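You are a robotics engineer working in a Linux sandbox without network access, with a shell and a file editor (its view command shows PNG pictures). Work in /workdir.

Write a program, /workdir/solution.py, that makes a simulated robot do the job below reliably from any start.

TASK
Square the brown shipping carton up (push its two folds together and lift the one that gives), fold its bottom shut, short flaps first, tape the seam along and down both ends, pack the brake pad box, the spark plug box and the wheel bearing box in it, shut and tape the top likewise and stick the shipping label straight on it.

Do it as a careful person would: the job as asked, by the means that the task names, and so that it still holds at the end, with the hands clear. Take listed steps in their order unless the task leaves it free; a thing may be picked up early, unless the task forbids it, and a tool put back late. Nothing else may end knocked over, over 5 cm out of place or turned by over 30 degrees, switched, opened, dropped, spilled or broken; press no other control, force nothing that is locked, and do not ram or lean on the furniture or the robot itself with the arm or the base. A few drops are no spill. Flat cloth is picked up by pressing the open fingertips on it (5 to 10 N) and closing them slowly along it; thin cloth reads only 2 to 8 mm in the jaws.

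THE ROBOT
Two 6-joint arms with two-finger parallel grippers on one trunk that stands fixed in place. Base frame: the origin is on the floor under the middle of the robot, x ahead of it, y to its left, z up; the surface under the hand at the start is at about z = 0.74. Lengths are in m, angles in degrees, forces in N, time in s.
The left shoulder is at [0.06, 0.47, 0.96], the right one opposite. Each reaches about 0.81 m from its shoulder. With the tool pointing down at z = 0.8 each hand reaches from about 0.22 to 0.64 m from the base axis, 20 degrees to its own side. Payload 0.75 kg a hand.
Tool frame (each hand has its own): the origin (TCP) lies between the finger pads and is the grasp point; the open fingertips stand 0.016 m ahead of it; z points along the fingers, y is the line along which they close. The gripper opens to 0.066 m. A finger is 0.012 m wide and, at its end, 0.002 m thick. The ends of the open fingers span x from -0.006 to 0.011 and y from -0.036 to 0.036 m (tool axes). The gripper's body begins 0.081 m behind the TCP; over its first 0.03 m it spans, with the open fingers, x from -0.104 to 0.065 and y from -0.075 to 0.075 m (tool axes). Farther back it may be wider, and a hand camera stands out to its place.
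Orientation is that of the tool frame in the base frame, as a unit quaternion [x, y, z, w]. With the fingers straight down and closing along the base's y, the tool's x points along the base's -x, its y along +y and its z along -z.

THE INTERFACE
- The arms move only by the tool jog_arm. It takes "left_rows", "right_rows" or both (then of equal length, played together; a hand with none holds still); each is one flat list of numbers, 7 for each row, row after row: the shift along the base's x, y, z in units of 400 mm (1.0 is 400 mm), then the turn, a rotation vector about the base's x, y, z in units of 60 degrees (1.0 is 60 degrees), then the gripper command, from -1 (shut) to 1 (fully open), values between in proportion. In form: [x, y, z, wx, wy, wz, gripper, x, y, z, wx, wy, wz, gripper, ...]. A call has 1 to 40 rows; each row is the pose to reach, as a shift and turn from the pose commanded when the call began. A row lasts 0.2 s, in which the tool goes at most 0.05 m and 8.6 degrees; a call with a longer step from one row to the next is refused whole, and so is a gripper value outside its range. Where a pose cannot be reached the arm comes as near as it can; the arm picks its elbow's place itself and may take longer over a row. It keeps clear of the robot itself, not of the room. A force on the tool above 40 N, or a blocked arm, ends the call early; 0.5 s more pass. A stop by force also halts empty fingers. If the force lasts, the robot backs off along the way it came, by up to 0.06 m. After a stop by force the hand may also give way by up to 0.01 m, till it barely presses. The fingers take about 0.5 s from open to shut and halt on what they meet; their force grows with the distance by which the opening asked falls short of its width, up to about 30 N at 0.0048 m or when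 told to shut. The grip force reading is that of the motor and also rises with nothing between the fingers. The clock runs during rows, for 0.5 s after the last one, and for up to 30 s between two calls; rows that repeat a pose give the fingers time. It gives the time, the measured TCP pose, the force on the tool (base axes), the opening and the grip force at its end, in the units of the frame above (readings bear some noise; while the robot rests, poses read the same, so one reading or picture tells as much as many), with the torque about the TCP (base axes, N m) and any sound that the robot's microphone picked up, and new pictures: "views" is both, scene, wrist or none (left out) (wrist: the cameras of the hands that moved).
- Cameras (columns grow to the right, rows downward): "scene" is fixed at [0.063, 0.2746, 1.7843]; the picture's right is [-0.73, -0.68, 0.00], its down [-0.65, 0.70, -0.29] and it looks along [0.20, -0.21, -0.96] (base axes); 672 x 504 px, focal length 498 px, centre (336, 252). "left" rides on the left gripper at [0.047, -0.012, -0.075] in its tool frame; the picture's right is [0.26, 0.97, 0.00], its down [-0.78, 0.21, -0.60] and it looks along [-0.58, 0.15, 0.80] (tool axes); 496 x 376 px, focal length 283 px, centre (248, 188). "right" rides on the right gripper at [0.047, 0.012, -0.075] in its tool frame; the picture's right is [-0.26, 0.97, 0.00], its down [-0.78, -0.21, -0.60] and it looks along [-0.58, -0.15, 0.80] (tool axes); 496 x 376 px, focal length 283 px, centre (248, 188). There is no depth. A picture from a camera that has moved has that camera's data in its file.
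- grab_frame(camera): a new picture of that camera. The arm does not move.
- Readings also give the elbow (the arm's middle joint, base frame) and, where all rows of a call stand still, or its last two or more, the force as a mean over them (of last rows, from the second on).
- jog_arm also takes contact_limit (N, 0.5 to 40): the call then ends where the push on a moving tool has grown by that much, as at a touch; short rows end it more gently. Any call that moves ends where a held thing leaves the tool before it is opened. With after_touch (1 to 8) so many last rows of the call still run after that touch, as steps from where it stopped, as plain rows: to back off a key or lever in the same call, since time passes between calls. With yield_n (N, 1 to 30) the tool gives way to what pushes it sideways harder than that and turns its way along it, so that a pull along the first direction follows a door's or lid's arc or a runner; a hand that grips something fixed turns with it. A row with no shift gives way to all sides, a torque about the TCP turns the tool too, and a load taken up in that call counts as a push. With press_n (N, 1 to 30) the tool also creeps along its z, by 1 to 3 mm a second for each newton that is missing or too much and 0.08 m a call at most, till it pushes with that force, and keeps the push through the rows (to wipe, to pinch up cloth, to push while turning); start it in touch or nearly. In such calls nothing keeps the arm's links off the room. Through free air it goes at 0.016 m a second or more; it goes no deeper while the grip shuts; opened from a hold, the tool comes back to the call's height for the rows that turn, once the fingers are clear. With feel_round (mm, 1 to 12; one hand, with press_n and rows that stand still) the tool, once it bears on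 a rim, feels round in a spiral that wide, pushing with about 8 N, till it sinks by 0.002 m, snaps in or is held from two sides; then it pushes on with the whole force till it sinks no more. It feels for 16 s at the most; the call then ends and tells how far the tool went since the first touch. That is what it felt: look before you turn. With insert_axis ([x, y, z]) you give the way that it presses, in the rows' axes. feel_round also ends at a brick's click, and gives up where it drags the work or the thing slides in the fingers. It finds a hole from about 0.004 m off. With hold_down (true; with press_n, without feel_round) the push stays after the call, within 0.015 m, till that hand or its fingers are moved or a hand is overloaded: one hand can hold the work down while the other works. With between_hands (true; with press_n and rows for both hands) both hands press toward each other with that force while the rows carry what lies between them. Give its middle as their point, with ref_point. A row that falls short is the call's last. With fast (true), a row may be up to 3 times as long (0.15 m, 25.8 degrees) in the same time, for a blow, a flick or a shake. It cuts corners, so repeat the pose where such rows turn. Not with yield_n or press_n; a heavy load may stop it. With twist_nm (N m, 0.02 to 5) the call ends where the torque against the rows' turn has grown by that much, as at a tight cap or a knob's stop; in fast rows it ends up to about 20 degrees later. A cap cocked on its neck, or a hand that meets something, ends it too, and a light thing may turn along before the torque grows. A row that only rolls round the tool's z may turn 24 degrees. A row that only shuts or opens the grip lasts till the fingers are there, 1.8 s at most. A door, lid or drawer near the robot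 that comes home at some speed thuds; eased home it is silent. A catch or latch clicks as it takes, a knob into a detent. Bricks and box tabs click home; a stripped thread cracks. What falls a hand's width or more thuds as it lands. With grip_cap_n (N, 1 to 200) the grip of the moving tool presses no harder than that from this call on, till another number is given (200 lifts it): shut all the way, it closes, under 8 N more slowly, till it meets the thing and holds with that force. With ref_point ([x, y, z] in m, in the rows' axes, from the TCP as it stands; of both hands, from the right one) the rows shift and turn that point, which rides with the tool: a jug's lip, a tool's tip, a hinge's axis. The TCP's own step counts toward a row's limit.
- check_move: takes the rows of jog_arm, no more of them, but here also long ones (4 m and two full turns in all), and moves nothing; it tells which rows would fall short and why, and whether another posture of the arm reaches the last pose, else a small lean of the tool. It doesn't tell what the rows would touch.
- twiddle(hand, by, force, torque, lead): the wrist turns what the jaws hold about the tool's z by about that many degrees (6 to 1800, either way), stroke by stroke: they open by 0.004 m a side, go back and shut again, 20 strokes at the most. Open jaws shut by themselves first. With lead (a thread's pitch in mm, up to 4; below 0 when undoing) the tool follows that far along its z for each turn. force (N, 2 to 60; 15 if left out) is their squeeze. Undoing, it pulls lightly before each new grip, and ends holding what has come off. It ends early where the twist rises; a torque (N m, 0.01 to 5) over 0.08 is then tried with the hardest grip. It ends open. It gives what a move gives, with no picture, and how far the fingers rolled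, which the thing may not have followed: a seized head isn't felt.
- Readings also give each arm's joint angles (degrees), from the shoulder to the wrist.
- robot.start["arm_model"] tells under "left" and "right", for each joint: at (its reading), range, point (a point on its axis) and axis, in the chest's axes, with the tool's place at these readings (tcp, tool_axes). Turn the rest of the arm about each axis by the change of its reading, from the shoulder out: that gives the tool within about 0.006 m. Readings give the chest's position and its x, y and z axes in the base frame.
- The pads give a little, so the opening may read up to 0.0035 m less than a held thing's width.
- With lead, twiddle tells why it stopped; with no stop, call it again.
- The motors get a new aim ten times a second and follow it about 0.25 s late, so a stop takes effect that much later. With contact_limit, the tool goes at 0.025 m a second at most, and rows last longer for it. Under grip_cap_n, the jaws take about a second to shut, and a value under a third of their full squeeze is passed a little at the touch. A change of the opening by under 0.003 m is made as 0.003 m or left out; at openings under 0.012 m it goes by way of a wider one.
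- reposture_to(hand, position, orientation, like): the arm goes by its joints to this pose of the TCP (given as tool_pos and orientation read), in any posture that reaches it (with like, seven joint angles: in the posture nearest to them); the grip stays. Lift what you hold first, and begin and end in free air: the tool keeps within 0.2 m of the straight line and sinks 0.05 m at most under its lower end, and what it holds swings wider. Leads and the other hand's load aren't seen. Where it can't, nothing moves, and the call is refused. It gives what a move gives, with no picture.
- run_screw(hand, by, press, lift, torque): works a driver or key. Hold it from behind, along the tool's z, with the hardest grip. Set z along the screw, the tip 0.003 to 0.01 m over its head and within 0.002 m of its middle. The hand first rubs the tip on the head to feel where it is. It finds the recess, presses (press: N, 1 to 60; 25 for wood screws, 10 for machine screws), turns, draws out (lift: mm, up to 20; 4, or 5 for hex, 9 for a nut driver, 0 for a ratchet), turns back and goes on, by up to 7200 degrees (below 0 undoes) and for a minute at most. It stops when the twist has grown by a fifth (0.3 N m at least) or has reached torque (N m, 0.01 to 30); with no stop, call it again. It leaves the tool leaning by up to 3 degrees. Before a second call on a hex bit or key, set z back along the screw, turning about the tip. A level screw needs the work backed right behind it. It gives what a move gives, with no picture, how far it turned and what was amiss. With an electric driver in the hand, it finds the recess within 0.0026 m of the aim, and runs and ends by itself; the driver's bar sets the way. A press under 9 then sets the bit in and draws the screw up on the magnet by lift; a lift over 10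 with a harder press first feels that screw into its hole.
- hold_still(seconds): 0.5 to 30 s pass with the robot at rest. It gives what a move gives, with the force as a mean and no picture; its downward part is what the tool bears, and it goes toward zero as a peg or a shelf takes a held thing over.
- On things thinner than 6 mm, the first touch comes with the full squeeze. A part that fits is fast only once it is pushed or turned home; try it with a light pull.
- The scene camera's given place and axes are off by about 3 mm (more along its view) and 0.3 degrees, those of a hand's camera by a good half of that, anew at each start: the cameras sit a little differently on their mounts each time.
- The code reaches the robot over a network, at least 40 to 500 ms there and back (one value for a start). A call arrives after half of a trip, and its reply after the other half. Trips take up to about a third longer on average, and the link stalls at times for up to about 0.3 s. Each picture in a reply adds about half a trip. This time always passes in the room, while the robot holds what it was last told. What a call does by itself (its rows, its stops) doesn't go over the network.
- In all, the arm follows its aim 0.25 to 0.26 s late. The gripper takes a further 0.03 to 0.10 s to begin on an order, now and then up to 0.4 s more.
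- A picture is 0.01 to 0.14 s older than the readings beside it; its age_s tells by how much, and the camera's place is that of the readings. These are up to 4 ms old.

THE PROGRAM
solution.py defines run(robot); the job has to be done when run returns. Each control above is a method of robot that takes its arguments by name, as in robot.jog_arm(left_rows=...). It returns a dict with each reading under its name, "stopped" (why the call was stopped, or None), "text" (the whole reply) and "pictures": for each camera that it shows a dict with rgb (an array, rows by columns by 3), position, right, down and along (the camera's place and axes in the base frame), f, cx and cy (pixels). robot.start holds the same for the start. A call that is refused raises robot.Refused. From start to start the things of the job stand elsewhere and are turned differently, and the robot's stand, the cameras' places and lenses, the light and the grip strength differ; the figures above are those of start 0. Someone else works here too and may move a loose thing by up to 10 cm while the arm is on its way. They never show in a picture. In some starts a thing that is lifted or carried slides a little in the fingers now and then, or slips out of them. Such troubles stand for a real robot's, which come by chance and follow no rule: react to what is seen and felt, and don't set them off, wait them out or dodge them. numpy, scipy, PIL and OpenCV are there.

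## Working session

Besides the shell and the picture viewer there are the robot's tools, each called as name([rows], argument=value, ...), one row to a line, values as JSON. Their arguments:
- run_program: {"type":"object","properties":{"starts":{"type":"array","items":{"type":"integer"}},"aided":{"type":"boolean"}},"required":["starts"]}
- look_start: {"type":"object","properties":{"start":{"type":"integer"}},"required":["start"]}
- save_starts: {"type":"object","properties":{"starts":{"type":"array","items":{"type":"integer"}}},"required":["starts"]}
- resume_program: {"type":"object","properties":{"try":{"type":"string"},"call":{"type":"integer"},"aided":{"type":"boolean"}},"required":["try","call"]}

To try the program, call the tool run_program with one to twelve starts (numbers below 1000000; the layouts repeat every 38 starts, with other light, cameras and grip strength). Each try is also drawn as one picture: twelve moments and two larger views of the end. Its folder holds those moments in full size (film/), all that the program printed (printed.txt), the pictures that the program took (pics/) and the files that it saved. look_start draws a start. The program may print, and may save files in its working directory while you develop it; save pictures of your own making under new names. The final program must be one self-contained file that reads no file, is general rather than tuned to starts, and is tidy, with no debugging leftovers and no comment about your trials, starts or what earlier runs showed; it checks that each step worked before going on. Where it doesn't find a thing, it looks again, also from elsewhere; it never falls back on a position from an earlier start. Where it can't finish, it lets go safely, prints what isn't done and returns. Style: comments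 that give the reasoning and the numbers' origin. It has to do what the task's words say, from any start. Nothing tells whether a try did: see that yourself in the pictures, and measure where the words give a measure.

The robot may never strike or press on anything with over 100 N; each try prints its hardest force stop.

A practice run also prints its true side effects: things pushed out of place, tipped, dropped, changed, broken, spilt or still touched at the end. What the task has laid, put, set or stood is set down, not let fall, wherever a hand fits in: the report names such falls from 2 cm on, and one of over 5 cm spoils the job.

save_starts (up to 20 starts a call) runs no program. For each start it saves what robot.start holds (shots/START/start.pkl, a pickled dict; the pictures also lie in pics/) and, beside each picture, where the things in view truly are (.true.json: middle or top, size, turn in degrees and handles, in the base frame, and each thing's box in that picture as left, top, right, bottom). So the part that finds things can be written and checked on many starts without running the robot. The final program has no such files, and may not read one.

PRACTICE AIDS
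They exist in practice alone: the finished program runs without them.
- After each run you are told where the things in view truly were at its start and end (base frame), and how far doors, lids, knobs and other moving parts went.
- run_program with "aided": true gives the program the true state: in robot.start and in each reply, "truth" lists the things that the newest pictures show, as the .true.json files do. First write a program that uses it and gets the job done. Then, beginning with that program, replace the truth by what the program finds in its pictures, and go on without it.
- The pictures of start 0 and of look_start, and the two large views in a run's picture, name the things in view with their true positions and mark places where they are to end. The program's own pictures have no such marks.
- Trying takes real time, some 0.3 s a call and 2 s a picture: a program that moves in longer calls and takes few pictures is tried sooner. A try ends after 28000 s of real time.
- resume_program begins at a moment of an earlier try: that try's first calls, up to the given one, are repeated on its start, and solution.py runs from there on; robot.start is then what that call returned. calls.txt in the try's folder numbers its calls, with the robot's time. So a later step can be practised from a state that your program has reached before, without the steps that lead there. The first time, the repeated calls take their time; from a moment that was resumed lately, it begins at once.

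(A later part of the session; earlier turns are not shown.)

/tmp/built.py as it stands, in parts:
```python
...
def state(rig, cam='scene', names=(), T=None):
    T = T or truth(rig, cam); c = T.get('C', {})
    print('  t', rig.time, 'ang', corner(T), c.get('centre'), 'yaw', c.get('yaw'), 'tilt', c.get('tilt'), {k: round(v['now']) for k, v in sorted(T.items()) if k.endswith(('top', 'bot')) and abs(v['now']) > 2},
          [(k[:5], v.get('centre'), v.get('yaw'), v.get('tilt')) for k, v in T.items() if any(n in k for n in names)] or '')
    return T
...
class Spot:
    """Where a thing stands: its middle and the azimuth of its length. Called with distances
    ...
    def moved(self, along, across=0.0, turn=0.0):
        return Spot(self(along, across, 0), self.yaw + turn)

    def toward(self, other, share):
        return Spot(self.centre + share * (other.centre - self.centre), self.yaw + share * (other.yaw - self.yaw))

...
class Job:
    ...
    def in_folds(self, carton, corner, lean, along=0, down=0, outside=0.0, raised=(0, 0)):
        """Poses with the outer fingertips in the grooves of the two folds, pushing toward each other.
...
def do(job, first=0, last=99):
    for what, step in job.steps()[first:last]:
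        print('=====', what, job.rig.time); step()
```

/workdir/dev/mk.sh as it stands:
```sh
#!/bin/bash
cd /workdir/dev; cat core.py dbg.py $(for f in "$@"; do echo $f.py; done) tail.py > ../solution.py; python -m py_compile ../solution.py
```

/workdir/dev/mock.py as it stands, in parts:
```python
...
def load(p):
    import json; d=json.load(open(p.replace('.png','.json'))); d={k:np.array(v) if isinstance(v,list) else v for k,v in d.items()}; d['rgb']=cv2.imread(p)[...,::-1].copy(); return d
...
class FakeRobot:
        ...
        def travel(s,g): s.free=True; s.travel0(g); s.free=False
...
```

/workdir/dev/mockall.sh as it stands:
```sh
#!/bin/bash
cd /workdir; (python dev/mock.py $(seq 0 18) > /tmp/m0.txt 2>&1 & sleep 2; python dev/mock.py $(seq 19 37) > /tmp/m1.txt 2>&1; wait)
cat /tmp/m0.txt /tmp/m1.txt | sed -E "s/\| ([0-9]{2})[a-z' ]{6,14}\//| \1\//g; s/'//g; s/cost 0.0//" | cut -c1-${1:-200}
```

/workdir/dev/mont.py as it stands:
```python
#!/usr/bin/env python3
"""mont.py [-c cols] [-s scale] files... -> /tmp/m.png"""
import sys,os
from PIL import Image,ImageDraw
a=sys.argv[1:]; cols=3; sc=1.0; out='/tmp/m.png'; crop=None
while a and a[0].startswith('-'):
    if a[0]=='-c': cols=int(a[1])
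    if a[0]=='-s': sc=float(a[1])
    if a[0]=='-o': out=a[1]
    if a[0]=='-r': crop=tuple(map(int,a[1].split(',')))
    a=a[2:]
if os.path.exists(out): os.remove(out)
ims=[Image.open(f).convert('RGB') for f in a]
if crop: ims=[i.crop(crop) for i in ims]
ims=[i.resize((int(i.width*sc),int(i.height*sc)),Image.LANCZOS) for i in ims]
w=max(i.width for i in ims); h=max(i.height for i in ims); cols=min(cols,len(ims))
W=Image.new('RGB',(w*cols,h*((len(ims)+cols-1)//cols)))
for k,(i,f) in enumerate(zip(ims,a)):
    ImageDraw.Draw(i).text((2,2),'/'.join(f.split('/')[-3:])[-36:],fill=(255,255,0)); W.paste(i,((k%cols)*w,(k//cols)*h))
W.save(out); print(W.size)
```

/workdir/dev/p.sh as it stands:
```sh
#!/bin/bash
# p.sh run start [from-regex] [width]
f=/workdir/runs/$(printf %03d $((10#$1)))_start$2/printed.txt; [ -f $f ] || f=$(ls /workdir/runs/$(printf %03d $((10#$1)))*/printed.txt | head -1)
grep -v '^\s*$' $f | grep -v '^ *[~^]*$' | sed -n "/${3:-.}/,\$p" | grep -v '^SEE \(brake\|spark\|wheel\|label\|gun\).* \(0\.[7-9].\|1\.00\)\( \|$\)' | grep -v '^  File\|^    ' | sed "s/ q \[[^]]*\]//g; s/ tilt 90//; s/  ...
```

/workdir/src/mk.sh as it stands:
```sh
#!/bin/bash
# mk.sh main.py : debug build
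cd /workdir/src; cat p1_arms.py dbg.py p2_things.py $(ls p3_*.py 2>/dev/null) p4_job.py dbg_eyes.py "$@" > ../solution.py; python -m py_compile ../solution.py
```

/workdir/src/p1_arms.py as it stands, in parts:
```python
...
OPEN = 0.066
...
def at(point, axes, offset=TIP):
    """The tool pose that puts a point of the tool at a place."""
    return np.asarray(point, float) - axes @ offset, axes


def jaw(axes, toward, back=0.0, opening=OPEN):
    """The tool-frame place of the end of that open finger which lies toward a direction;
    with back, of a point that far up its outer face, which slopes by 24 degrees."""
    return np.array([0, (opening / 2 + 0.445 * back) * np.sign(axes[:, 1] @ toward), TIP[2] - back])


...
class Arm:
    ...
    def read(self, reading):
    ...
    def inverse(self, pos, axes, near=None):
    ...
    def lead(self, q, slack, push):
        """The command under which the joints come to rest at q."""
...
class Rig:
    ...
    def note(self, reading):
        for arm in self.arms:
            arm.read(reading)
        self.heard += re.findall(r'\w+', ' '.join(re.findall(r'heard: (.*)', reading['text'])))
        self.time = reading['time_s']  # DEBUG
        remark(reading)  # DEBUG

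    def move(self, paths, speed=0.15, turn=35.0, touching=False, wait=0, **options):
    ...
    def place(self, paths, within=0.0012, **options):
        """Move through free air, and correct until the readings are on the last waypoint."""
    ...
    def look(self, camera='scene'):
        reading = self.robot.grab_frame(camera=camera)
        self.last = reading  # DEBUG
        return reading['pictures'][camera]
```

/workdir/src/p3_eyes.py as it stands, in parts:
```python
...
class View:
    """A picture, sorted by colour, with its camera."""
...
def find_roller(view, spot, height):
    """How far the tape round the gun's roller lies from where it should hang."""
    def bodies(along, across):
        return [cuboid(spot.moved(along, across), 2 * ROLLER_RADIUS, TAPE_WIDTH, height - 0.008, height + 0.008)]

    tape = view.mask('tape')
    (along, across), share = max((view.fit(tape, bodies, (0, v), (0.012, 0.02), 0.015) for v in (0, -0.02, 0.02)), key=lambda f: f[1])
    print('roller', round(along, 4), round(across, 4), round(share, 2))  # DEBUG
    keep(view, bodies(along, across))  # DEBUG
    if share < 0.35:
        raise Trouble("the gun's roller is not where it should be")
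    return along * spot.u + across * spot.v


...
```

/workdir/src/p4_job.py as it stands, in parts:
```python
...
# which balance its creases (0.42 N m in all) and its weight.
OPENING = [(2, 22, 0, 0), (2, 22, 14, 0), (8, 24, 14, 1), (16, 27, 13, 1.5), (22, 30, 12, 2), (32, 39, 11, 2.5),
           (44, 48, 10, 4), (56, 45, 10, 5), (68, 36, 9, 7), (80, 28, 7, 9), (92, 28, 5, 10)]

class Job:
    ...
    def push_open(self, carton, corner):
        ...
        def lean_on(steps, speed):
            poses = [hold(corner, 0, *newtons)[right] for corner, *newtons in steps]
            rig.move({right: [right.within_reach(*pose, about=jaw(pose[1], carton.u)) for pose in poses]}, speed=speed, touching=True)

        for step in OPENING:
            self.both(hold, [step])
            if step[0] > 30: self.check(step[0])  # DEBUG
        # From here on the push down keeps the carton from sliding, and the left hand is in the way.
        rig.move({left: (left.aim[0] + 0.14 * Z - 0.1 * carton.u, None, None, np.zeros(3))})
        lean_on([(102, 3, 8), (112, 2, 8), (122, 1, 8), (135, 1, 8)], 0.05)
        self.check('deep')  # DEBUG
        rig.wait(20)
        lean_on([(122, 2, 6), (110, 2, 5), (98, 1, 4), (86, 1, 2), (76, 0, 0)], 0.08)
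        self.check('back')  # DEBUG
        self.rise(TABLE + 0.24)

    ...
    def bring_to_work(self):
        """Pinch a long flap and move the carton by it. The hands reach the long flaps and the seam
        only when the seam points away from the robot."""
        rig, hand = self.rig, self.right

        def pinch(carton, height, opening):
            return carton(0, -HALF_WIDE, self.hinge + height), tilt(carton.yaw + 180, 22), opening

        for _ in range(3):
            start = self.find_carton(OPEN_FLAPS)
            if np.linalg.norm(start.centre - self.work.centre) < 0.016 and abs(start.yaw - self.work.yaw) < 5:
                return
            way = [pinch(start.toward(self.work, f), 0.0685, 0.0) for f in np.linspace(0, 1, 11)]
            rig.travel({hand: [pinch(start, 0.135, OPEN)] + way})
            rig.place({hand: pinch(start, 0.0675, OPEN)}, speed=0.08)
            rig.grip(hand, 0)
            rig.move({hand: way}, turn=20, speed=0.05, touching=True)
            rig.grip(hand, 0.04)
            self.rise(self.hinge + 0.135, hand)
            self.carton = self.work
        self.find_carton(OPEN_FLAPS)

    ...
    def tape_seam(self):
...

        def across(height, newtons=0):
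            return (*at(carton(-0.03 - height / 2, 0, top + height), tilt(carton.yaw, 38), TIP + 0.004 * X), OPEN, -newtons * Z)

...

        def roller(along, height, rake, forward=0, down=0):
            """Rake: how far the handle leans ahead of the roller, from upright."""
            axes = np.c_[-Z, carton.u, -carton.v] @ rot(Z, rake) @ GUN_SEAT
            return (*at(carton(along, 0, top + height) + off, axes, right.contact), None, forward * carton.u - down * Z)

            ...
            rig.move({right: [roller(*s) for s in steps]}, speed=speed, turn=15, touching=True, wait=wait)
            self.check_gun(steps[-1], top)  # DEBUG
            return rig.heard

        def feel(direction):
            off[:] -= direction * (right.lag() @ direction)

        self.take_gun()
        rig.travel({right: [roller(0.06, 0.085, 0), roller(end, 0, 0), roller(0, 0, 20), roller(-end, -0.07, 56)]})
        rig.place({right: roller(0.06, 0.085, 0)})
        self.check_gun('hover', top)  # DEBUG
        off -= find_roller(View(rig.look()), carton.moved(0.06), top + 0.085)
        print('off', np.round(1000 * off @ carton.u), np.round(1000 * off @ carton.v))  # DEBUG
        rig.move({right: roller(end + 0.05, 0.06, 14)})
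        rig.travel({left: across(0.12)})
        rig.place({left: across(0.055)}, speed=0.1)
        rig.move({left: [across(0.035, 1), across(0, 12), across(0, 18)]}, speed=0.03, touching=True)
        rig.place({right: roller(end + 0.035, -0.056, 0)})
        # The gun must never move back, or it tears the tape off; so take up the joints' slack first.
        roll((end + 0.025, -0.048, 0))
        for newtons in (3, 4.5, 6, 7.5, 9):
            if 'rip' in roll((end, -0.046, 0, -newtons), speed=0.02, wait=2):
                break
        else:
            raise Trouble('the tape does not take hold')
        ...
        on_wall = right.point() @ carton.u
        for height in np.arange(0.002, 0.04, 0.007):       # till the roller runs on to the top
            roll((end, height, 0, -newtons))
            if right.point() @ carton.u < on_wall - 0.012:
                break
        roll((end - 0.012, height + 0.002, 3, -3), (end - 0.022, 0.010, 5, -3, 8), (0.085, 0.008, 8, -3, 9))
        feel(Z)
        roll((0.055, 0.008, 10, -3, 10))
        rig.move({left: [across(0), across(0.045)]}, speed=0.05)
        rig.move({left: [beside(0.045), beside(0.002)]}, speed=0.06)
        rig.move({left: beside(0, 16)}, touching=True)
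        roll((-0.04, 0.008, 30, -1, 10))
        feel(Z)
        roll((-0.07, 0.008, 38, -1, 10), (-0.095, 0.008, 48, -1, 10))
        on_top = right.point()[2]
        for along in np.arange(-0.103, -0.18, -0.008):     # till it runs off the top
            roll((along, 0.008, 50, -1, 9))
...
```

View /tmp/m2.png

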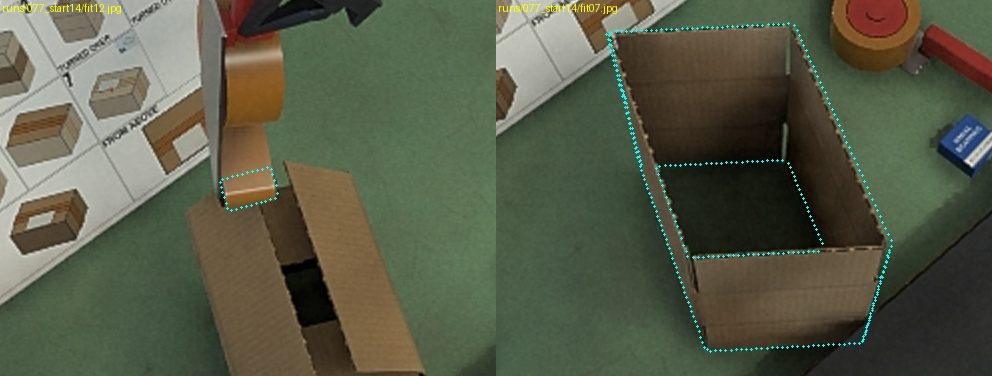

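View /tmp/m.png

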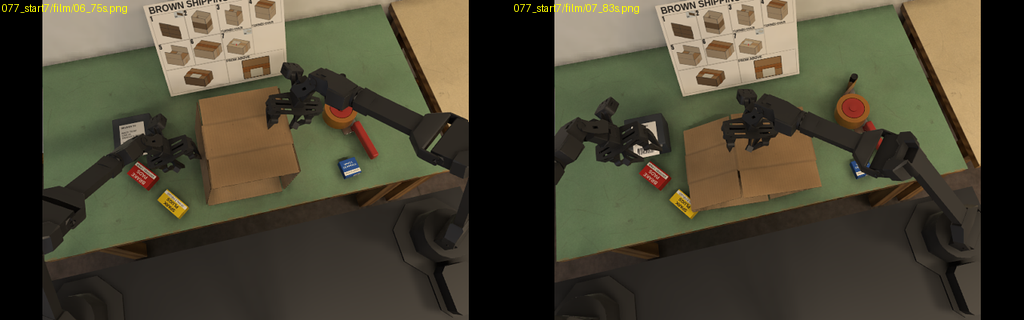

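```bash
cd /workdir; cat > /tmp/main.py <<'EOF'

@guarded
def run(robot):
    j = Job(robot); rig=j.rig; left,right=j.arms
    carton=Spot((0.4335,0.0469),-90.1); raised=[-0.0001,-0.0024]
    def hold(*step): return j.in_folds(carton,*step,0.002,raised)
    h=hold(92,28,5,10)
    for a in j.arms:
        a.aim=h[a][:2]; a.push=h[a][3]; q=a.inverse(*a.aim,a.joints); a.command=a.lead(q,a.slack,a.push)
    j.check('start'); p=left.aim[0]
    for d,f in ((0.0,2.5),(0.0,0),(0.006,0),(0.015,0)):
        rig.move({left:(p-d*carton.u,None,None,f*carton.u)},touching=True,speed=0.03); j.check((d,f))
    for c in (98,104,112):
        rig.move({right:hold(c,0,2,9)[right],left:(p-0.04*carton.u*(c-92)/10+0.03*Z,None)},touching=True,speed=0.05); j.check(c)
EOF
src/mk.sh /tmp/main.py
```

```text
(no output)
```

resume_program(try="077_start7", call=39, aided=true)

```text
start 7: the program ran to its end; ended at 92 s after 15 calls; force stops 0; side effects: sp carton right is still touched; sp carton left is still touched; picture: runs/078_start7/film.png
truly, at the start (base frame, m): brown shipping carton middle [0.458, 0.055, 0.742], turned -90.0 degrees; brake pad box middle [0.442, 0.303, 0.755], turned 40.0 degrees; brown shipping carton inside top [0.413, 0.055, 0.828], turned -90.0 degrees; spark plug box middle [0.332, 0.224, 0.752], turned 38.0 degrees; wheel bearing box middle [0.323, -0.34, 0.752], turned -84.0 degrees; shipping label middle [0.543, 0.305, 0.815], turned -90.0 degrees; brown shipping carton back bottom flap middle [0.364, -0.115, 0.752], turned to 0.0 degrees (shut 90.0, open 0.0); brown shipping carton back wall middle [0.458, -0.115, 0.752], turned to 178.0 degrees (shut 90.0, open 0.0); brown shipping carton front bottom flap middle [0.364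, 0.055, 0.742], turned to 0.0 degrees (shut 90.0, open 0.0); brown shipping carton left bottom flap middle [0.368, 0.09, 0.749], turned to 0.0 degrees (shut 90.0, open 0.0); brown shipping carton left wall middle [0.458, 0.09, 0.749], turned to 2.0 degrees (shut 90.0, open 0.0); brown shipping carton back top flap middle [0.552, -0.115, 0.752], turned to 0.0 degrees (shut 90.0, open 0.0); label feeder middle [0.569, 0.305, 0.777], turned -90.0 degrees; brown shipping carton left top flap middle [0.548, 0.09, 0.749], turned to 0.0 degrees (shut 90.0, open 0.0); brown shipping carton front top flap middle [0.552, 0.055, 0.742], turned to 0.0 degrees (shut 90.0, open 0.0); red tape gun middle [0.482, -0.381, 0.769], turned 10.0 degrees
truly, at the end (base frame, m): brown shipping carton middle [0.428, 0.063, 0.754], turned -92.0 degrees; brake pad box middle [0.442, 0.303, 0.755], turned 40.0 degrees; brown shipping carton inside top [0.383, 0.055, 0.841], turned -92.0 degrees; spark plug box middle [0.332, 0.224, 0.752], turned 38.0 degrees; wheel bearing box middle [0.323, -0.34, 0.752], turned -84.0 degrees; shipping label middle [0.543, 0.305, 0.815], turned -90.0 degrees; brown shipping carton left wall middle [0.431, 0.191, 0.853], turned to 100.7 degrees (shut 90.0, open 0.0); brown shipping carton left bottom flap middle [0.342, 0.193, 0.853], turned to 0.0 degrees (shut 90.0, open 0.0); brown shipping carton back wall middle [0.428, 0.077, 0.927], turned to 79.3 degrees (shut 90.0, open 0.0); brown shipping carton left top flap middle [0.521, 0.188, 0.853], turned to 0.0 degrees (shut 90.0, open 0.0); brown shipping carton right wall middle [0.425, -0.051, 0.829], turned to 100.7 degrees (shut 90.0, open 0.0); brown shipping carton back top flap middle [0.522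, 0.074, 0.927], turned to -0.0 degrees (shut 90.0, open 0.0); brown shipping carton back bottom flap middle [0.334, 0.079, 0.927], turned to 0.0 degrees (shut 90.0, open 0.0); brown shipping carton right top flap middle [0.515, -0.054, 0.828], turned to 0.0 degrees (shut 90.0, open 0.0); brown shipping carton right bottom flap middle [0.335, -0.049, 0.828], turned to -0.0 degrees (shut 90.0, open 0.0); label feeder middle [0.569, 0.305, 0.777], turned -90.0 degrees
truly, parts that move: brown shipping carton back bottom flap turns from 90 (shut) to 0 (open) degrees: 0 at the start, 0 to 0 on the way, 0 at the end; brown shipping carton back wall turns from 90 (shut) to 0 (open) degrees: 178 at the start, 79.3 to 178 on the way, 79.3 at the end; brown shipping carton front bottom flap turns from 90 (shut) to 0 (open) degrees: 0 at the start, 0 to 0 on the way, 0 at the end; brown shipping carton left bottom flap turns from 90 (shut) to 0 (open) degrees: 0 at the start, 0 to 0 on the way, 0 at the end; brown shipping carton left wall turns from 90 (shut) to 0 (open) degrees: 2 at the start, 2 to 100.7 on the way, 100.7 at the end; brown shipping carton back top flap turns from 90 (shut) to 0 (open) degrees: 0 at the start, 0 to 0 on the way, -0 at the end; brown shipping carton left top flap turns from 90 (shut) to 0 (open) degrees: 0 at the start, 0 to 0 on the way, 0 at the end; brown shipping carton front top flap turns from 90 (shut) to 0 (open) degrees: 0 at the start, 0 to 0.5 on the way, 0.5 at the end
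```

```bash
cd /workdir; dev/p.sh 78 7
```

```text
-- start l lag [-4 0 -5] F [4 5 3] r lag [-3 3 3] F [-3 -8 11]
 t 76.9 ang 90.7 [0.439, -0.001, 0.742] yaw -91.0 tilt 0 {} 
-- (0.0, 2.5) l lag [-4 0 -5] F [4 2 4] r lag [-3 2 3] F [0 -8 10]
 t 78.8 ang 91.0 [0.439, -0.001, 0.742] yaw -92.0 tilt 0 {} 
-- (0.0, 0) l lag [-4 -1 -4] F [4 0 3] r lag [-2 0 3] F [1 -6 9]
 t 80.5 ang 91.7 [0.438, -0.001, 0.742] yaw -92.0 tilt 0 {} 
-- (0.006, 0) l lag [-1 1 -4] F [5 -6 0] r lag [3 -6 3] F [0 -4 9]
 t 82.2 ang 93.3 [0.434, 0.001, 0.742] yaw -92.0 tilt 0 {} 
-- (0.015, 0) l lag [2 7 -4] F [5 -7 0] r lag [6 -10 3] F [-1 -2 7]
 t 84.1 ang 93.4 [0.431, 0.004, 0.742] yaw -92.0 tilt 0 {} 
-- 98 l lag [3 2 2] F [6 -7 -5] r lag [7 -8 2] F [-6 -4 12]
 t 86.4 ang 100.1 [0.43, 0.017, 0.754] yaw -92.0 tilt 6 {} 
-- 104 l lag [4 7 1] F [6 -7 -4] r lag [6 -10 -1] F [-5 -5 12]
 t 88.5 ang 100.4 [0.43, 0.036, 0.754] yaw -92.0 tilt 6 {} 
-- 112 l lag [7 12 1] F [6 -10 -5] r lag [8 -15 -8] F [-3 -4 16]
 t 90.8 ang 100.7 [0.428, 0.063, 0.754] yaw -92.0 tilt 6 {} 
```

```bash
cd /workdir; ls runs/078_start7/pics | tail -4 | tr '\n' ' '; cat > /tmp/main.py <<'EOF'

@guarded
def run(robot):
    j = Job(robot); rig=j.rig; left,right=j.arms
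    j.check('start','left'); j.check('start','right'); j.check('start','scene')
    for a in j.arms: print(a.pos+a.axes@jaw(a.axes,Y),a.pos+a.axes@jaw(a.axes,-Y),a.width)
EOF
src/mk.sh /tmp/main.py
```

```text
064_scene.json 064_scene.png 066_scene.json 066_scene.png 
```

resume_program(try="078_start7", call=54, aided=true)

```text
start 7: the program ran to its end; ended at 93 s after 3 calls; force stops 0; side effects: sp carton right is still touched; sp carton left is still touched; picture: runs/079_start7/film.png
truly, at the start (base frame, m): brown shipping carton middle [0.458, 0.055, 0.742], turned -90.0 degrees; brake pad box middle [0.442, 0.303, 0.755], turned 40.0 degrees; brown shipping carton inside top [0.413, 0.055, 0.828], turned -90.0 degrees; spark plug box middle [0.332, 0.224, 0.752], turned 38.0 degrees; wheel bearing box middle [0.323, -0.34, 0.752], turned -84.0 degrees; shipping label middle [0.543, 0.305, 0.815], turned -90.0 degrees; brown shipping carton back bottom flap middle [0.364, -0.115, 0.752], turned to 0.0 degrees (shut 90.0, open 0.0); brown shipping carton back wall middle [0.458, -0.115, 0.752], turned to 178.0 degrees (shut 90.0, open 0.0); brown shipping carton front bottom flap middle [0.364, 0.055, 0.742], turned to 0.0 degrees (shut 90.0, open 0.0); brown shipping carton left bottom flap middle [0.368, 0.09, 0.749], turned to 0.0 degrees (shut 90.0, open 0.0); brown shipping carton left wall middle [0.458, 0.09, 0.749], turned to 2.0 degrees (shut 90.0, open 0.0); brown shipping carton back top flap middle [0.552, -0.115, 0.752], turned to 0.0 degrees (shut 90.0, open 0.0); label feeder middle [0.569, 0.305, 0.777], turned -90.0 degrees; brown shipping carton left top flap middle [0.548, 0.09, 0.749], turned to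 0.0 degrees (shut 90.0, open 0.0); brown shipping carton front top flap middle [0.552, 0.055, 0.742], turned to 0.0 degrees (shut 90.0, open 0.0); red tape gun middle [0.482, -0.381, 0.769], turned 10.0 degrees
truly, at the end (base frame, m): brown shipping carton middle [0.428, 0.063, 0.754], turned -92.0 degrees; brake pad box middle [0.442, 0.303, 0.755], turned 40.0 degrees; spark plug box middle [0.332, 0.224, 0.752], turned 38.0 degrees; wheel bearing box middle [0.323, -0.34, 0.752], turned -84.0 degrees; shipping label middle [0.543, 0.305, 0.815], turned -90.0 degrees; brown shipping carton left wall middle [0.431, 0.191, 0.853], turned to 100.7 degrees (shut 90.0, open 0.0); brown shipping carton left bottom flap middle [0.341, 0.194, 0.853], turned to 0.0 degrees (shut 90.0, open 0.0); brown shipping carton back wall middle [0.428, 0.077, 0.927], turned to 79.3 degrees (shut 90.0, open 0.0); brown shipping carton left top flap middle [0.521, 0.189, 0.853], turned to 0.0 degrees (shut 90.0, open 0.0); brown shipping carton right wall middle [0.425, -0.051, 0.829], turned to 100.7 degrees (shut 90.0, open 0.0); brown shipping carton back top flap middle [0.522, 0.074, 0.927], turned to 0.0 degrees (shut 90.0, open 0.0); brown shipping carton back bottom flap middle [0.334, 0.079, 0.927], turned to 0.0 degrees (shut 90.0, open 0.0); brown shipping carton right top flap middle [0.514, -0.054, 0.828], turned to 0.0 degrees (shut 90.0, open 0.0); brown shipping carton right bottom flap middle [0.335, -0.049, 0.828], turned to -0.0 degrees (shut 90.0, open 0.0); label feeder middle [0.569, 0.305, 0.777], turned -90.0 degrees; brown shipping carton front bottom flap middle [0.334, 0.066, 0.754], turned to 0.0 degrees (shut 90.0, open 0.0)
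truly, parts that move: brown shipping carton back bottom flap turns from 90 (shut) to 0 (open) degrees: 0 at the start, 0 to 0 on the way, 0 at the end; brown shipping carton back wall turns from 90 (shut) to 0 (open) degrees: 178 at the start, 79.3 to 178 on the way, 79.3 at the end; brown shipping carton front bottom flap turns from 90 (shut) to 0 (open) degrees: 0 at the start, 0 to 0 on the way, 0 at the end; brown shipping carton left bottom flap turns from 90 (shut) to 0 (open) degrees: 0 at the start, 0 to 0 on the way, 0 at the end; brown shipping carton left wall turns from 90 (shut) to 0 (open) degrees: 2 at the start, 2 to 100.7 on the way, 100.7 at the end; brown shipping carton back top flap turns from 90 (shut) to 0 (open) degrees: 0 at the start, 0 to 0 on the way, 0 at the end; brown shipping carton left top flap turns from 90 (shut) to 0 (open) degrees: 0 at the start, 0 to 0 on the way, 0 at the end; brown shipping carton front top flap turns from 90 (shut) to 0 (open) degrees: 0 at the start, 0 to 0 on the way, 0 at the end
```

```bash
cd /workdir; dev/p.sh 79 7 | tail -3; ls runs/079_start7/pics/*.png | tail -3
```

```text
 t 91.2 ang 100.7 [0.428, 0.063, 0.754] yaw -92.0 tilt 6 {} 
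[0.4281 0.2519 0.8066] [0.4269 0.1937 0.8377] 0.066
[0.4254 0.016 0.9275] [0.426 -0.0461 0.9053] 0.0643
runs/079_start7/pics/071_left.png
runs/079_start7/pics/072_right.png
runs/079_start7/pics/073_scene.png
```

```bash
cd /workdir; python - <<'EOF'
import cv2,numpy as np
a=cv2.imread('runs/079_start7/pics/071_left.png'); b=cv2.imread('runs/079_start7/pics/073_scene.png')
import json; d=json.load(open('runs/079_start7/pics/073_scene.json')); P=np.array([0.427,0.194,0.86])-d['position']; z=P@d['along']; c=int(d['cx']+d['f']*(P@d['right'])/z); r=int(d['cy']+d['f']*(P@d['down'])/z)
b=cv2.resize(b[r-47:r+47,c-70:c+54],None,fx=4,fy=4,interpolation=cv2.INTER_CUBIC)
cv2.imwrite('/tmp/m.png',np.clip(np.hstack([a,b])*1.6,0,255).astype('u1'))
EOF
```

```text
(no output)
```

View /tmp/m.png

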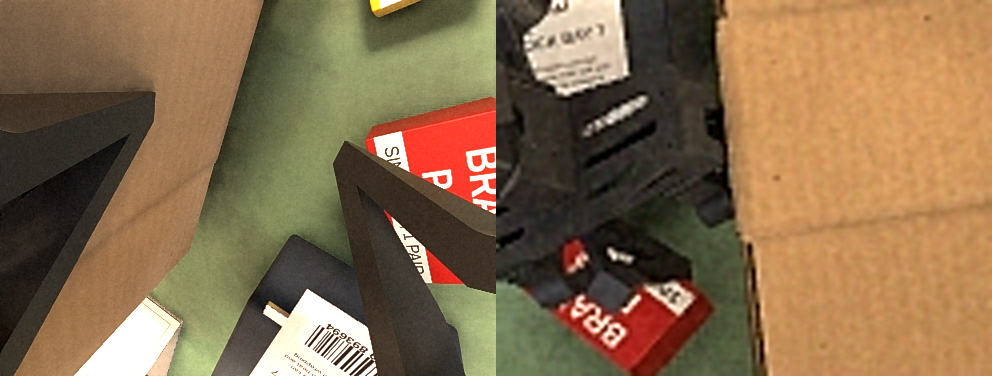

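```bash
cd /workdir; cat > /tmp/main.py <<'EOF'

@guarded
def run(robot):
    j = Job(robot); rig=j.rig; left,right=j.arms
    rows=lambda d,g:[float(x) for x in (*np.array(d)/0.4,0,0,0,2*g/OPEN-1)]*5
    for d,g in (((0,0,0),0.045),((0,0,0),0.025),((0,0.015,0),0.025),((0,0.02,0),0.025)):
        rig.note(robot.jog_arm(left_rows=rows(d,g))); print(left.force,left.pos,left.width); state(rig); robot.grab_frame(camera='left')
EOF
src/mk.sh /tmp/main.py
```

```text
(no output)
```

resume_program(try="078_start7", call=54, aided=true)

```text
start 7: the program ran to its end; ended at 104 s after 12 calls; force stops 0; side effects: sp carton right is still touched; picture: runs/080_start7/film.png
truly, at the start (base frame, m): brown shipping carton middle [0.458, 0.055, 0.742], turned -90.0 degrees; brake pad box middle [0.442, 0.303, 0.755], turned 40.0 degrees; brown shipping carton inside top [0.413, 0.055, 0.828], turned -90.0 degrees; spark plug box middle [0.332, 0.224, 0.752], turned 38.0 degrees; wheel bearing box middle [0.323, -0.34, 0.752], turned -84.0 degrees; shipping label middle [0.543, 0.305, 0.815], turned -90.0 degrees; brown shipping carton back bottom flap middle [0.364, -0.115, 0.752], turned to 0.0 degrees (shut 90.0, open 0.0); brown shipping carton back wall middle [0.458, -0.115, 0.752], turned to 178.0 degrees (shut 90.0, open 0.0); brown shipping carton front bottom flap middle [0.364, 0.055, 0.742], turned to 0.0 degrees (shut 90.0, open 0.0); brown shipping carton left bottom flap middle [0.368, 0.09, 0.749], turned to 0.0 degrees (shut 90.0, open 0.0); brown shipping carton left wall middle [0.458, 0.09, 0.749], turned to 2.0 degrees (shut 90.0, open 0.0); brown shipping carton back top flap middle [0.552, -0.115, 0.752], turned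 to 0.0 degrees (shut 90.0, open 0.0); label feeder middle [0.569, 0.305, 0.777], turned -90.0 degrees; brown shipping carton left top flap middle [0.548, 0.09, 0.749], turned to 0.0 degrees (shut 90.0, open 0.0); brown shipping carton front top flap middle [0.552, 0.055, 0.742], turned to 0.0 degrees (shut 90.0, open 0.0); red tape gun middle [0.482, -0.381, 0.769], turned 10.0 degrees
truly, at the end (base frame, m): brown shipping carton middle [0.435, 0.13, 0.754], turned -93.0 degrees; brake pad box middle [0.442, 0.303, 0.755], turned 40.0 degrees; spark plug box middle [0.339, 0.272, 0.752], turned 40.0 degrees; wheel bearing box middle [0.323, -0.34, 0.752], turned -84.0 degrees; shipping label middle [0.543, 0.305, 0.815], turned -90.0 degrees; brown shipping carton left wall middle [0.44, 0.219, 0.848], turned to 74.0 degrees (shut 90.0, open 0.0); brown shipping carton back wall middle [0.433, 0.066, 0.916], turned to 106.1 degrees (shut 90.0, open 0.0); brown shipping carton left bottom flap middle [0.35, 0.224, 0.848], turned to 0.0 degrees (shut 90.0, open 0.0); brown shipping carton right wall middle [0.428, -0.023, 0.822], turned to 73.9 degrees (shut 90.0, open 0.0); brown shipping carton left top flap middle [0.529, 0.211, 0.846], turned to 4.5 degrees (shut 90.0, open 0.0); brown shipping carton back top flap middle [0.526, 0.062, 0.915], turned to 0.0 degrees (shut 90.0, open 0.0); brown shipping carton back bottom flap middle [0.339, 0.071, 0.916], turned to 0.0 degrees (shut 90.0, open 0.0); brown shipping carton right top flap middle [0.518, -0.027, 0.822], turned to 0.0 degrees (shut 90.0, open 0.0); brown shipping carton right bottom flap middle [0.338, -0.018, 0.822], turned to -0.0 degrees (shut 90.0, open 0.0); label feeder middle [0.569, 0.305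, 0.777], turned -90.0 degrees; brown shipping carton front bottom flap middle [0.341, 0.134, 0.756], turned to 1.7 degrees (shut 90.0, open 0.0)
truly, parts that move: brown shipping carton back bottom flap turns from 90 (shut) to 0 (open) degrees: 0 at the start, 0 to 0 on the way, 0 at the end; brown shipping carton back wall turns from 90 (shut) to 0 (open) degrees: 178 at the start, 79.3 to 178 on the way, 106.1 at the end; brown shipping carton front bottom flap turns from 90 (shut) to 0 (open) degrees: 0 at the start, 0 to 7.3 on the way, 1.7 at the end; brown shipping carton left bottom flap turns from 90 (shut) to 0 (open) degrees: 0 at the start, 0 to 0 on the way, 0 at the end; brown shipping carton left wall turns from 90 (shut) to 0 (open) degrees: 2 at the start, 2 to 100.7 on the way, 74 at the end; brown shipping carton back top flap turns from 90 (shut) to 0 (open) degrees: 0 at the start, 0 to 0 on the way, 0 at the end; brown shipping carton left top flap turns from 90 (shut) to 0 (open) degrees: 0 at the start, 0 to 4.5 on the way, 4.5 at the end; brown shipping carton front top flap turns from 90 (shut) to 0 (open) degrees: 0 at the start, 0 to 0 on the way, 0 at the end
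```

```bash
cd /workdir; dev/p.sh 80 7 | tail -8; python dev/mont.py -c 4 -s 0.6 $(ls runs/080_start7/pics/*left.png | tail -4)
```

```text
[5.4 -9.6 -3.4] [0.4273 0.2294 0.8374] 0.0462
 t 93.5 ang 96.3 None yaw None tilt None {front bot: 4} 
[1.2 -8.9 -1. ] [0.4267 0.2291 0.8395] 0.0269
 t 96.8 ang 91.1 None yaw None tilt None {front bot: 7} 
[5.8 -2.7 -3.1] [0.4337 0.2613 0.8356] 0.0252
 t 99.9 ang 74.1 [0.435, 0.13, 0.754] yaw -93.0 tilt 6 {left top: 4} 
[5.7 -2.3 -1.7] [0.4341 0.28 0.8367] 0.0252
 t 103.0 ang 74.0 [0.435, 0.13, 0.754] yaw -93.0 tilt 6 {left top: 4} 
(1188, 225)
```

```bash
cd /workdir
python - <<'EOF'
p='src/p4_job.py'; s=open(p).read()
s=s.replace('''(32, 39, 11, 2.5),
           (44, 48, 10, 4), (56, 45, 10, 5), (68, 36, 9, 7), (80, 28, 7, 9), (92, 28, 5, 10)]''','''(32, 39, 9, 1.5),
           (44, 48, 7, 1), (56, 45, 7, 1), (68, 36, 6, 1.5), (80, 30, 5, 3), (92, 31, 4, 8)]''')
s=s.replace('''        rig.move({left: (left.aim[0] + 0.14 * Z - 0.1 * carton.u, None, None, np.zeros(3))})
''','''        rig.move({left: (left.aim[0] - 0.025 * carton.u, None, None, np.zeros(3))}, speed=0.04, touching=True)
        self.check('off')  # DEBUG
        rig.move({left: (left.aim[0] + 0.14 * Z - 0.075 * carton.u, None)})
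''')
s=s.replace('''            way = [pinch(start.toward(self.work, f), 0.0685, 0.0) for f in np.linspace(0, 1, 11)]
''','''            # Dragging shears the carton; going a little too far and back undoes that.
            way = [pinch(start.toward(self.work, f), 0.0685, 0.0) for f in [*np.linspace(0, 1.2, 13), 1]]
''')
s=s.replace('''        rig.travel({right: [roller(0.06, 0.085, 0), roller(end, 0, 0), roller(0, 0, 20), roller(-end, -0.07, 56)]})
        rig.place({right: roller(0.06, 0.085, 0)})
        self.check_gun('hover', top)  # DEBUG
        off -= find_roller(View(rig.look()), carton.moved(0.06), top + 0.085)
''','''        hover = roller(0.085, 0.085, 0, across=-0.11)       # beside the carton, the tape shows against the table
        rig.travel({right: [hover, roller(end, 0, 0), roller(0, 0, 20), roller(-end, -0.07, 56)]})
        rig.place({right: hover})
        self.check_gun('hover', top)  # DEBUG
        off -= find_roller(View(rig.look()), carton.moved(0.085, -0.11), top + 0.085)
''')
s=s.replace("def roller(along, height, rake, forward=0, down=0):","def roller(along, height, rake, forward=0, down=0, across=0.0):").replace("at(carton(along, 0, top + height) + off, axes, right.contact)","at(carton(along, across, top + height) + off, axes, right.contact)")
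s=s.replace('''        def across(height, newtons=0):''','''        def astride(height, newtons=0):''').replace("left: across(","left: astride(").replace("[across(0.035, 1), across(0, 12), across(0, 18)]","[astride(0.035, 1), astride(0, 12), astride(0, 18)]").replace("[across(0), across(0.045)]","[astride(0), astride(0.045)]")
open(p,'w').write(s)
p='src/p3_eyes.py'; s=open(p).read()
s=s.replace("if share < 0.35:","if share < 0.2:")
open(p,'w').write(s)
EOF
grep -n "across(" src/p4_job.py; cat > /tmp/main.py <<'EOF'

@guarded
def run(robot):
    j = Job(robot); do(j)
EOF
src/mk.sh /tmp/main.py; python dev/mock.py 14 7 | cut -c1-400
```

```text
14 | 970 | ['slide', 'cost 0.000'] | 01r:9@1.06 02r:9@1.06 08l:7@0.98 | 13the label on/336 L carton 0.002@127 | 13the label on/336 R carton -0.006@219
7 | 951 | ['slide', 'cost 0.000'] | 01r:9@1.06 02r:9@1.06 08l:7@0.98 | 07rake pad box/108 L near 0.004 label@34 | 13the label on/333 L carton 0.002@124 | 13the label on/333 R carton -0.006@216
```

run_program(starts=[14,7], aided=true)

```text
start 14: the program ran to its end; ended at 393 s after 167 calls; force stops 0; side effects: sp carton back bottom is still touched; sp carton front bottom is still touched; sp gun is still touched; picture: runs/081_start14/film.png
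truly, at the start (base frame, m): brown shipping carton middle [0.408, 0.105, 0.742], turned -90.0 degrees; brake pad box middle [0.298, 0.289, 0.755], turned -132.0 degrees; brown shipping carton inside top [0.363, 0.105, 0.828], turned -90.0 degrees; spark plug box middle [0.37, 0.435, 0.752], turned 118.0 degrees; wheel bearing box middle [0.273, -0.29, 0.752], turned -84.0 degrees; shipping label middle [0.493, 0.355, 0.815], turned -90.0 degrees; brown shipping carton back bottom flap middle [0.314, -0.065, 0.752], turned to 0.0 degrees (shut 90.0, open 0.0); label feeder middle [0.519, 0.355, 0.777], turned -90.0 degrees; brown shipping carton back wall middle [0.408, -0.065, 0.752], turned to 178.0 degrees (shut 90.0, open 0.0); brown shipping carton front bottom flap middle [0.314, 0.105, 0.742], turned to 0.0 degrees (shut 90.0, open 0.0); brown shipping carton left bottom flap middle [0.318, 0.14, 0.749], turned to 0.0 degrees (shut 90.0, open 0.0); brown shipping carton left wall middle [0.408, 0.14, 0.749], turned to 2.0 degrees (shut 90.0, open 0.0); brown shipping carton back top flap middle [0.502, -0.065, 0.752], turned to 0.0 degrees (shut 90.0, open 0.0); brown shipping carton front top flap middle [0.502, 0.105, 0.742], turned to 0.0 degrees (shut 90.0, open 0.0); brown shipping carton left top flap middle [0.498, 0.14, 0.749], turned to 0.0 degrees (shut 90.0, open 0.0); red tape gun middle [0.432, -0.331, 0.769], turned 10.0 degrees
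truly, at the end (base frame, m): brown shipping carton middle [0.326, -0.085, 0.876], turned -23.0 degrees; brake pad box middle [0.298, 0.289, 0.755], turned -132.0 degrees; brown shipping carton inside top [0.36, -0.005, 0.921], turned -23.0 degrees; spark plug box middle [0.37, 0.435, 0.752], turned 118.0 degrees; wheel bearing box middle [0.273, -0.29, 0.752], turned -84.0 degrees; shipping label middle [0.493, 0.355, 0.815], turned -90.0 degrees; brown shipping carton left bottom flap middle [0.29, 0.023, 0.919], turned to 95.1 degrees (shut 90.0, open 0.0); brown shipping carton front bottom flap middle [0.343, -0.045, 0.927], turned to 90.4 degrees (shut 90.0, open 0.0); brown shipping carton back bottom flap middle [0.383, 0.032, 0.927], turned to 90.4 degrees (shut 90.0, open 0.0); red tape gun middle [0.523, -0.078, 1.014], turned 31.0 degrees; brown shipping carton left wall middle [0.251, 0.042, 0.876], turned to 87.7 degrees (shut 90.0, open 0.0); brown shipping carton back wall middle [0.4, 0.072, 0.876], turned to 92.3 degrees (shut 90.0, open 0.0); brown shipping carton right bottom flap middle [0.436, -0.036, 0.92], turned to 93.6 degrees (shut 90.0, open 0.0); brown shipping carton left top flap middle [0.251, 0.042, 0.786], turned to 0.0 degrees (shut 90.0, open 0.0); brown shipping carton front top flap middle [0.327, -0.083, 0.783], turned to 2.9 degrees (shut 90.0, open 0.0); brown shipping carton back top flap middle [0.4, 0.072, 0.783], turned to -0.2 degrees (shut 90.0, open 0.0)
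truly, parts that move: brown shipping carton back bottom flap turns from 90 (shut) to 0 (open) degrees: 0 at the start, -3.7 to 90.4 on the way, 90.4 at the end; brown shipping carton back wall turns from 90 (shut) to 0 (open) degrees: 178 at the start, 45 to 178 on the way, 92.3 at the end; brown shipping carton front bottom flap turns from 90 (shut) to 0 (open) degrees: 0 at the start, -5.3 to 90.5 on the way, 90.4 at the end; brown shipping carton left bottom flap turns from 90 (shut) to 0 (open) degrees: 0 at the start, 0 to 155.8 on the way, 95.1 at the end; brown shipping carton left wall turns from 90 (shut) to 0 (open) degrees: 2 at the start, 2 to 135 on the way, 87.7 at the end; brown shipping carton back top flap turns from 90 (shut) to 0 (open) degrees: 0 at the start, -0.2 to 6.2 on the way, -0.2 at the end; brown shipping carton front top flap turns from 90 (shut) to 0 (open) degrees: 0 at the start, -1.6 to 2.9 on the way, 2.9 at the end; brown shipping carton left top flap turns from 90 (shut) to 0 (open) degrees: 0 at the start, 0 to 0 on the way, 0 at the end

start 7: the program ran to its end; ended at 541 s after 225 calls; force stops 0; side effects: none; picture: runs/081_start7/film.png
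truly, at the start (base frame, m): brown shipping carton middle [0.458, 0.055, 0.742], turned -90.0 degrees; brake pad box middle [0.442, 0.303, 0.755], turned 40.0 degrees; brown shipping carton inside top [0.413, 0.055, 0.828], turned -90.0 degrees; spark plug box middle [0.332, 0.224, 0.752], turned 38.0 degrees; wheel bearing box middle [0.323, -0.34, 0.752], turned -84.0 degrees; shipping label middle [0.543, 0.305, 0.815], turned -90.0 degrees; brown shipping carton back bottom flap middle [0.364, -0.115, 0.752], turned to 0.0 degrees (shut 90.0, open 0.0); brown shipping carton back wall middle [0.458, -0.115, 0.752], turned to 178.0 degrees (shut 90.0, open 0.0); brown shipping carton front bottom flap middle [0.364, 0.055, 0.742], turned to 0.0 degrees (shut 90.0, open 0.0); brown shipping carton left bottom flap middle [0.368, 0.09, 0.749], turned to 0.0 degrees (shut 90.0, open 0.0); brown shipping carton left wall middle [0.458, 0.09, 0.749], turned to 2.0 degrees (shut 90.0, open 0.0); brown shipping carton back top flap middle [0.552, -0.115, 0.752], turned to 0.0 degrees (shut 90.0, open 0.0); label feeder middle [0.569, 0.305, 0.777], turned -90.0 degrees; brown shipping carton left top flap middle [0.548, 0.09, 0.749], turned to 0.0 degrees (shut 90.0, open 0.0); brown shipping carton front top flap middle [0.552, 0.055, 0.742], turned to 0.0 degrees (shut 90.0, open 0.0); red tape gun middle [0.482, -0.381, 0.769], turned 10.0 degrees
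truly, at the end (base frame, m): brown shipping carton middle [0.317, -0.08, 0.876], turned -22.0 degrees; brake pad box middle [0.442, 0.303, 0.755], turned 40.0 degrees; brown shipping carton inside top [0.35, 0.0, 0.921], turned -22.0 degrees; spark plug box middle [0.332, 0.224, 0.752], turned 38.0 degrees; wheel bearing box middle [0.323, -0.34, 0.752], turned -84.0 degrees; shipping label middle [0.543, 0.305, 0.815], turned -90.0 degrees
truly, parts that move: brown shipping carton back bottom flap turns from 90 (shut) to 0 (open) degrees: 0 at the start, -1.8 to 90.3 on the way, 90.3 at the end; brown shipping carton back wall turns from 90 (shut) to 0 (open) degrees: 178 at the start, 45 to 178 on the way, 92.2 at the end; brown shipping carton front bottom flap turns from 90 (shut) to 0 (open) degrees: 0 at the start, -3.3 to 89.6 on the way, 89.5 at the end; brown shipping carton left bottom flap turns from 90 (shut) to 0 (open) degrees: 0 at the start, 0 to 156.1 on the way, 95.3 at the end; brown shipping carton left wall turns from 90 (shut) to 0 (open) degrees: 2 at the start, 2 to 135 on the way, 87.8 at the end; brown shipping carton back top flap turns from 90 (shut) to 0 (open) degrees: 0 at the start, -0.3 to 0.9 on the way, 0.5 at the end; brown shipping carton left top flap turns from 90 (shut) to 0 (open) degrees: 0 at the start, 0 to 0 on the way, -0 at the end; brown shipping carton front top flap turns from 90 (shut) to 0 (open) degrees: 0 at the start, 0 to 3.6 on the way, 2 at the end
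```

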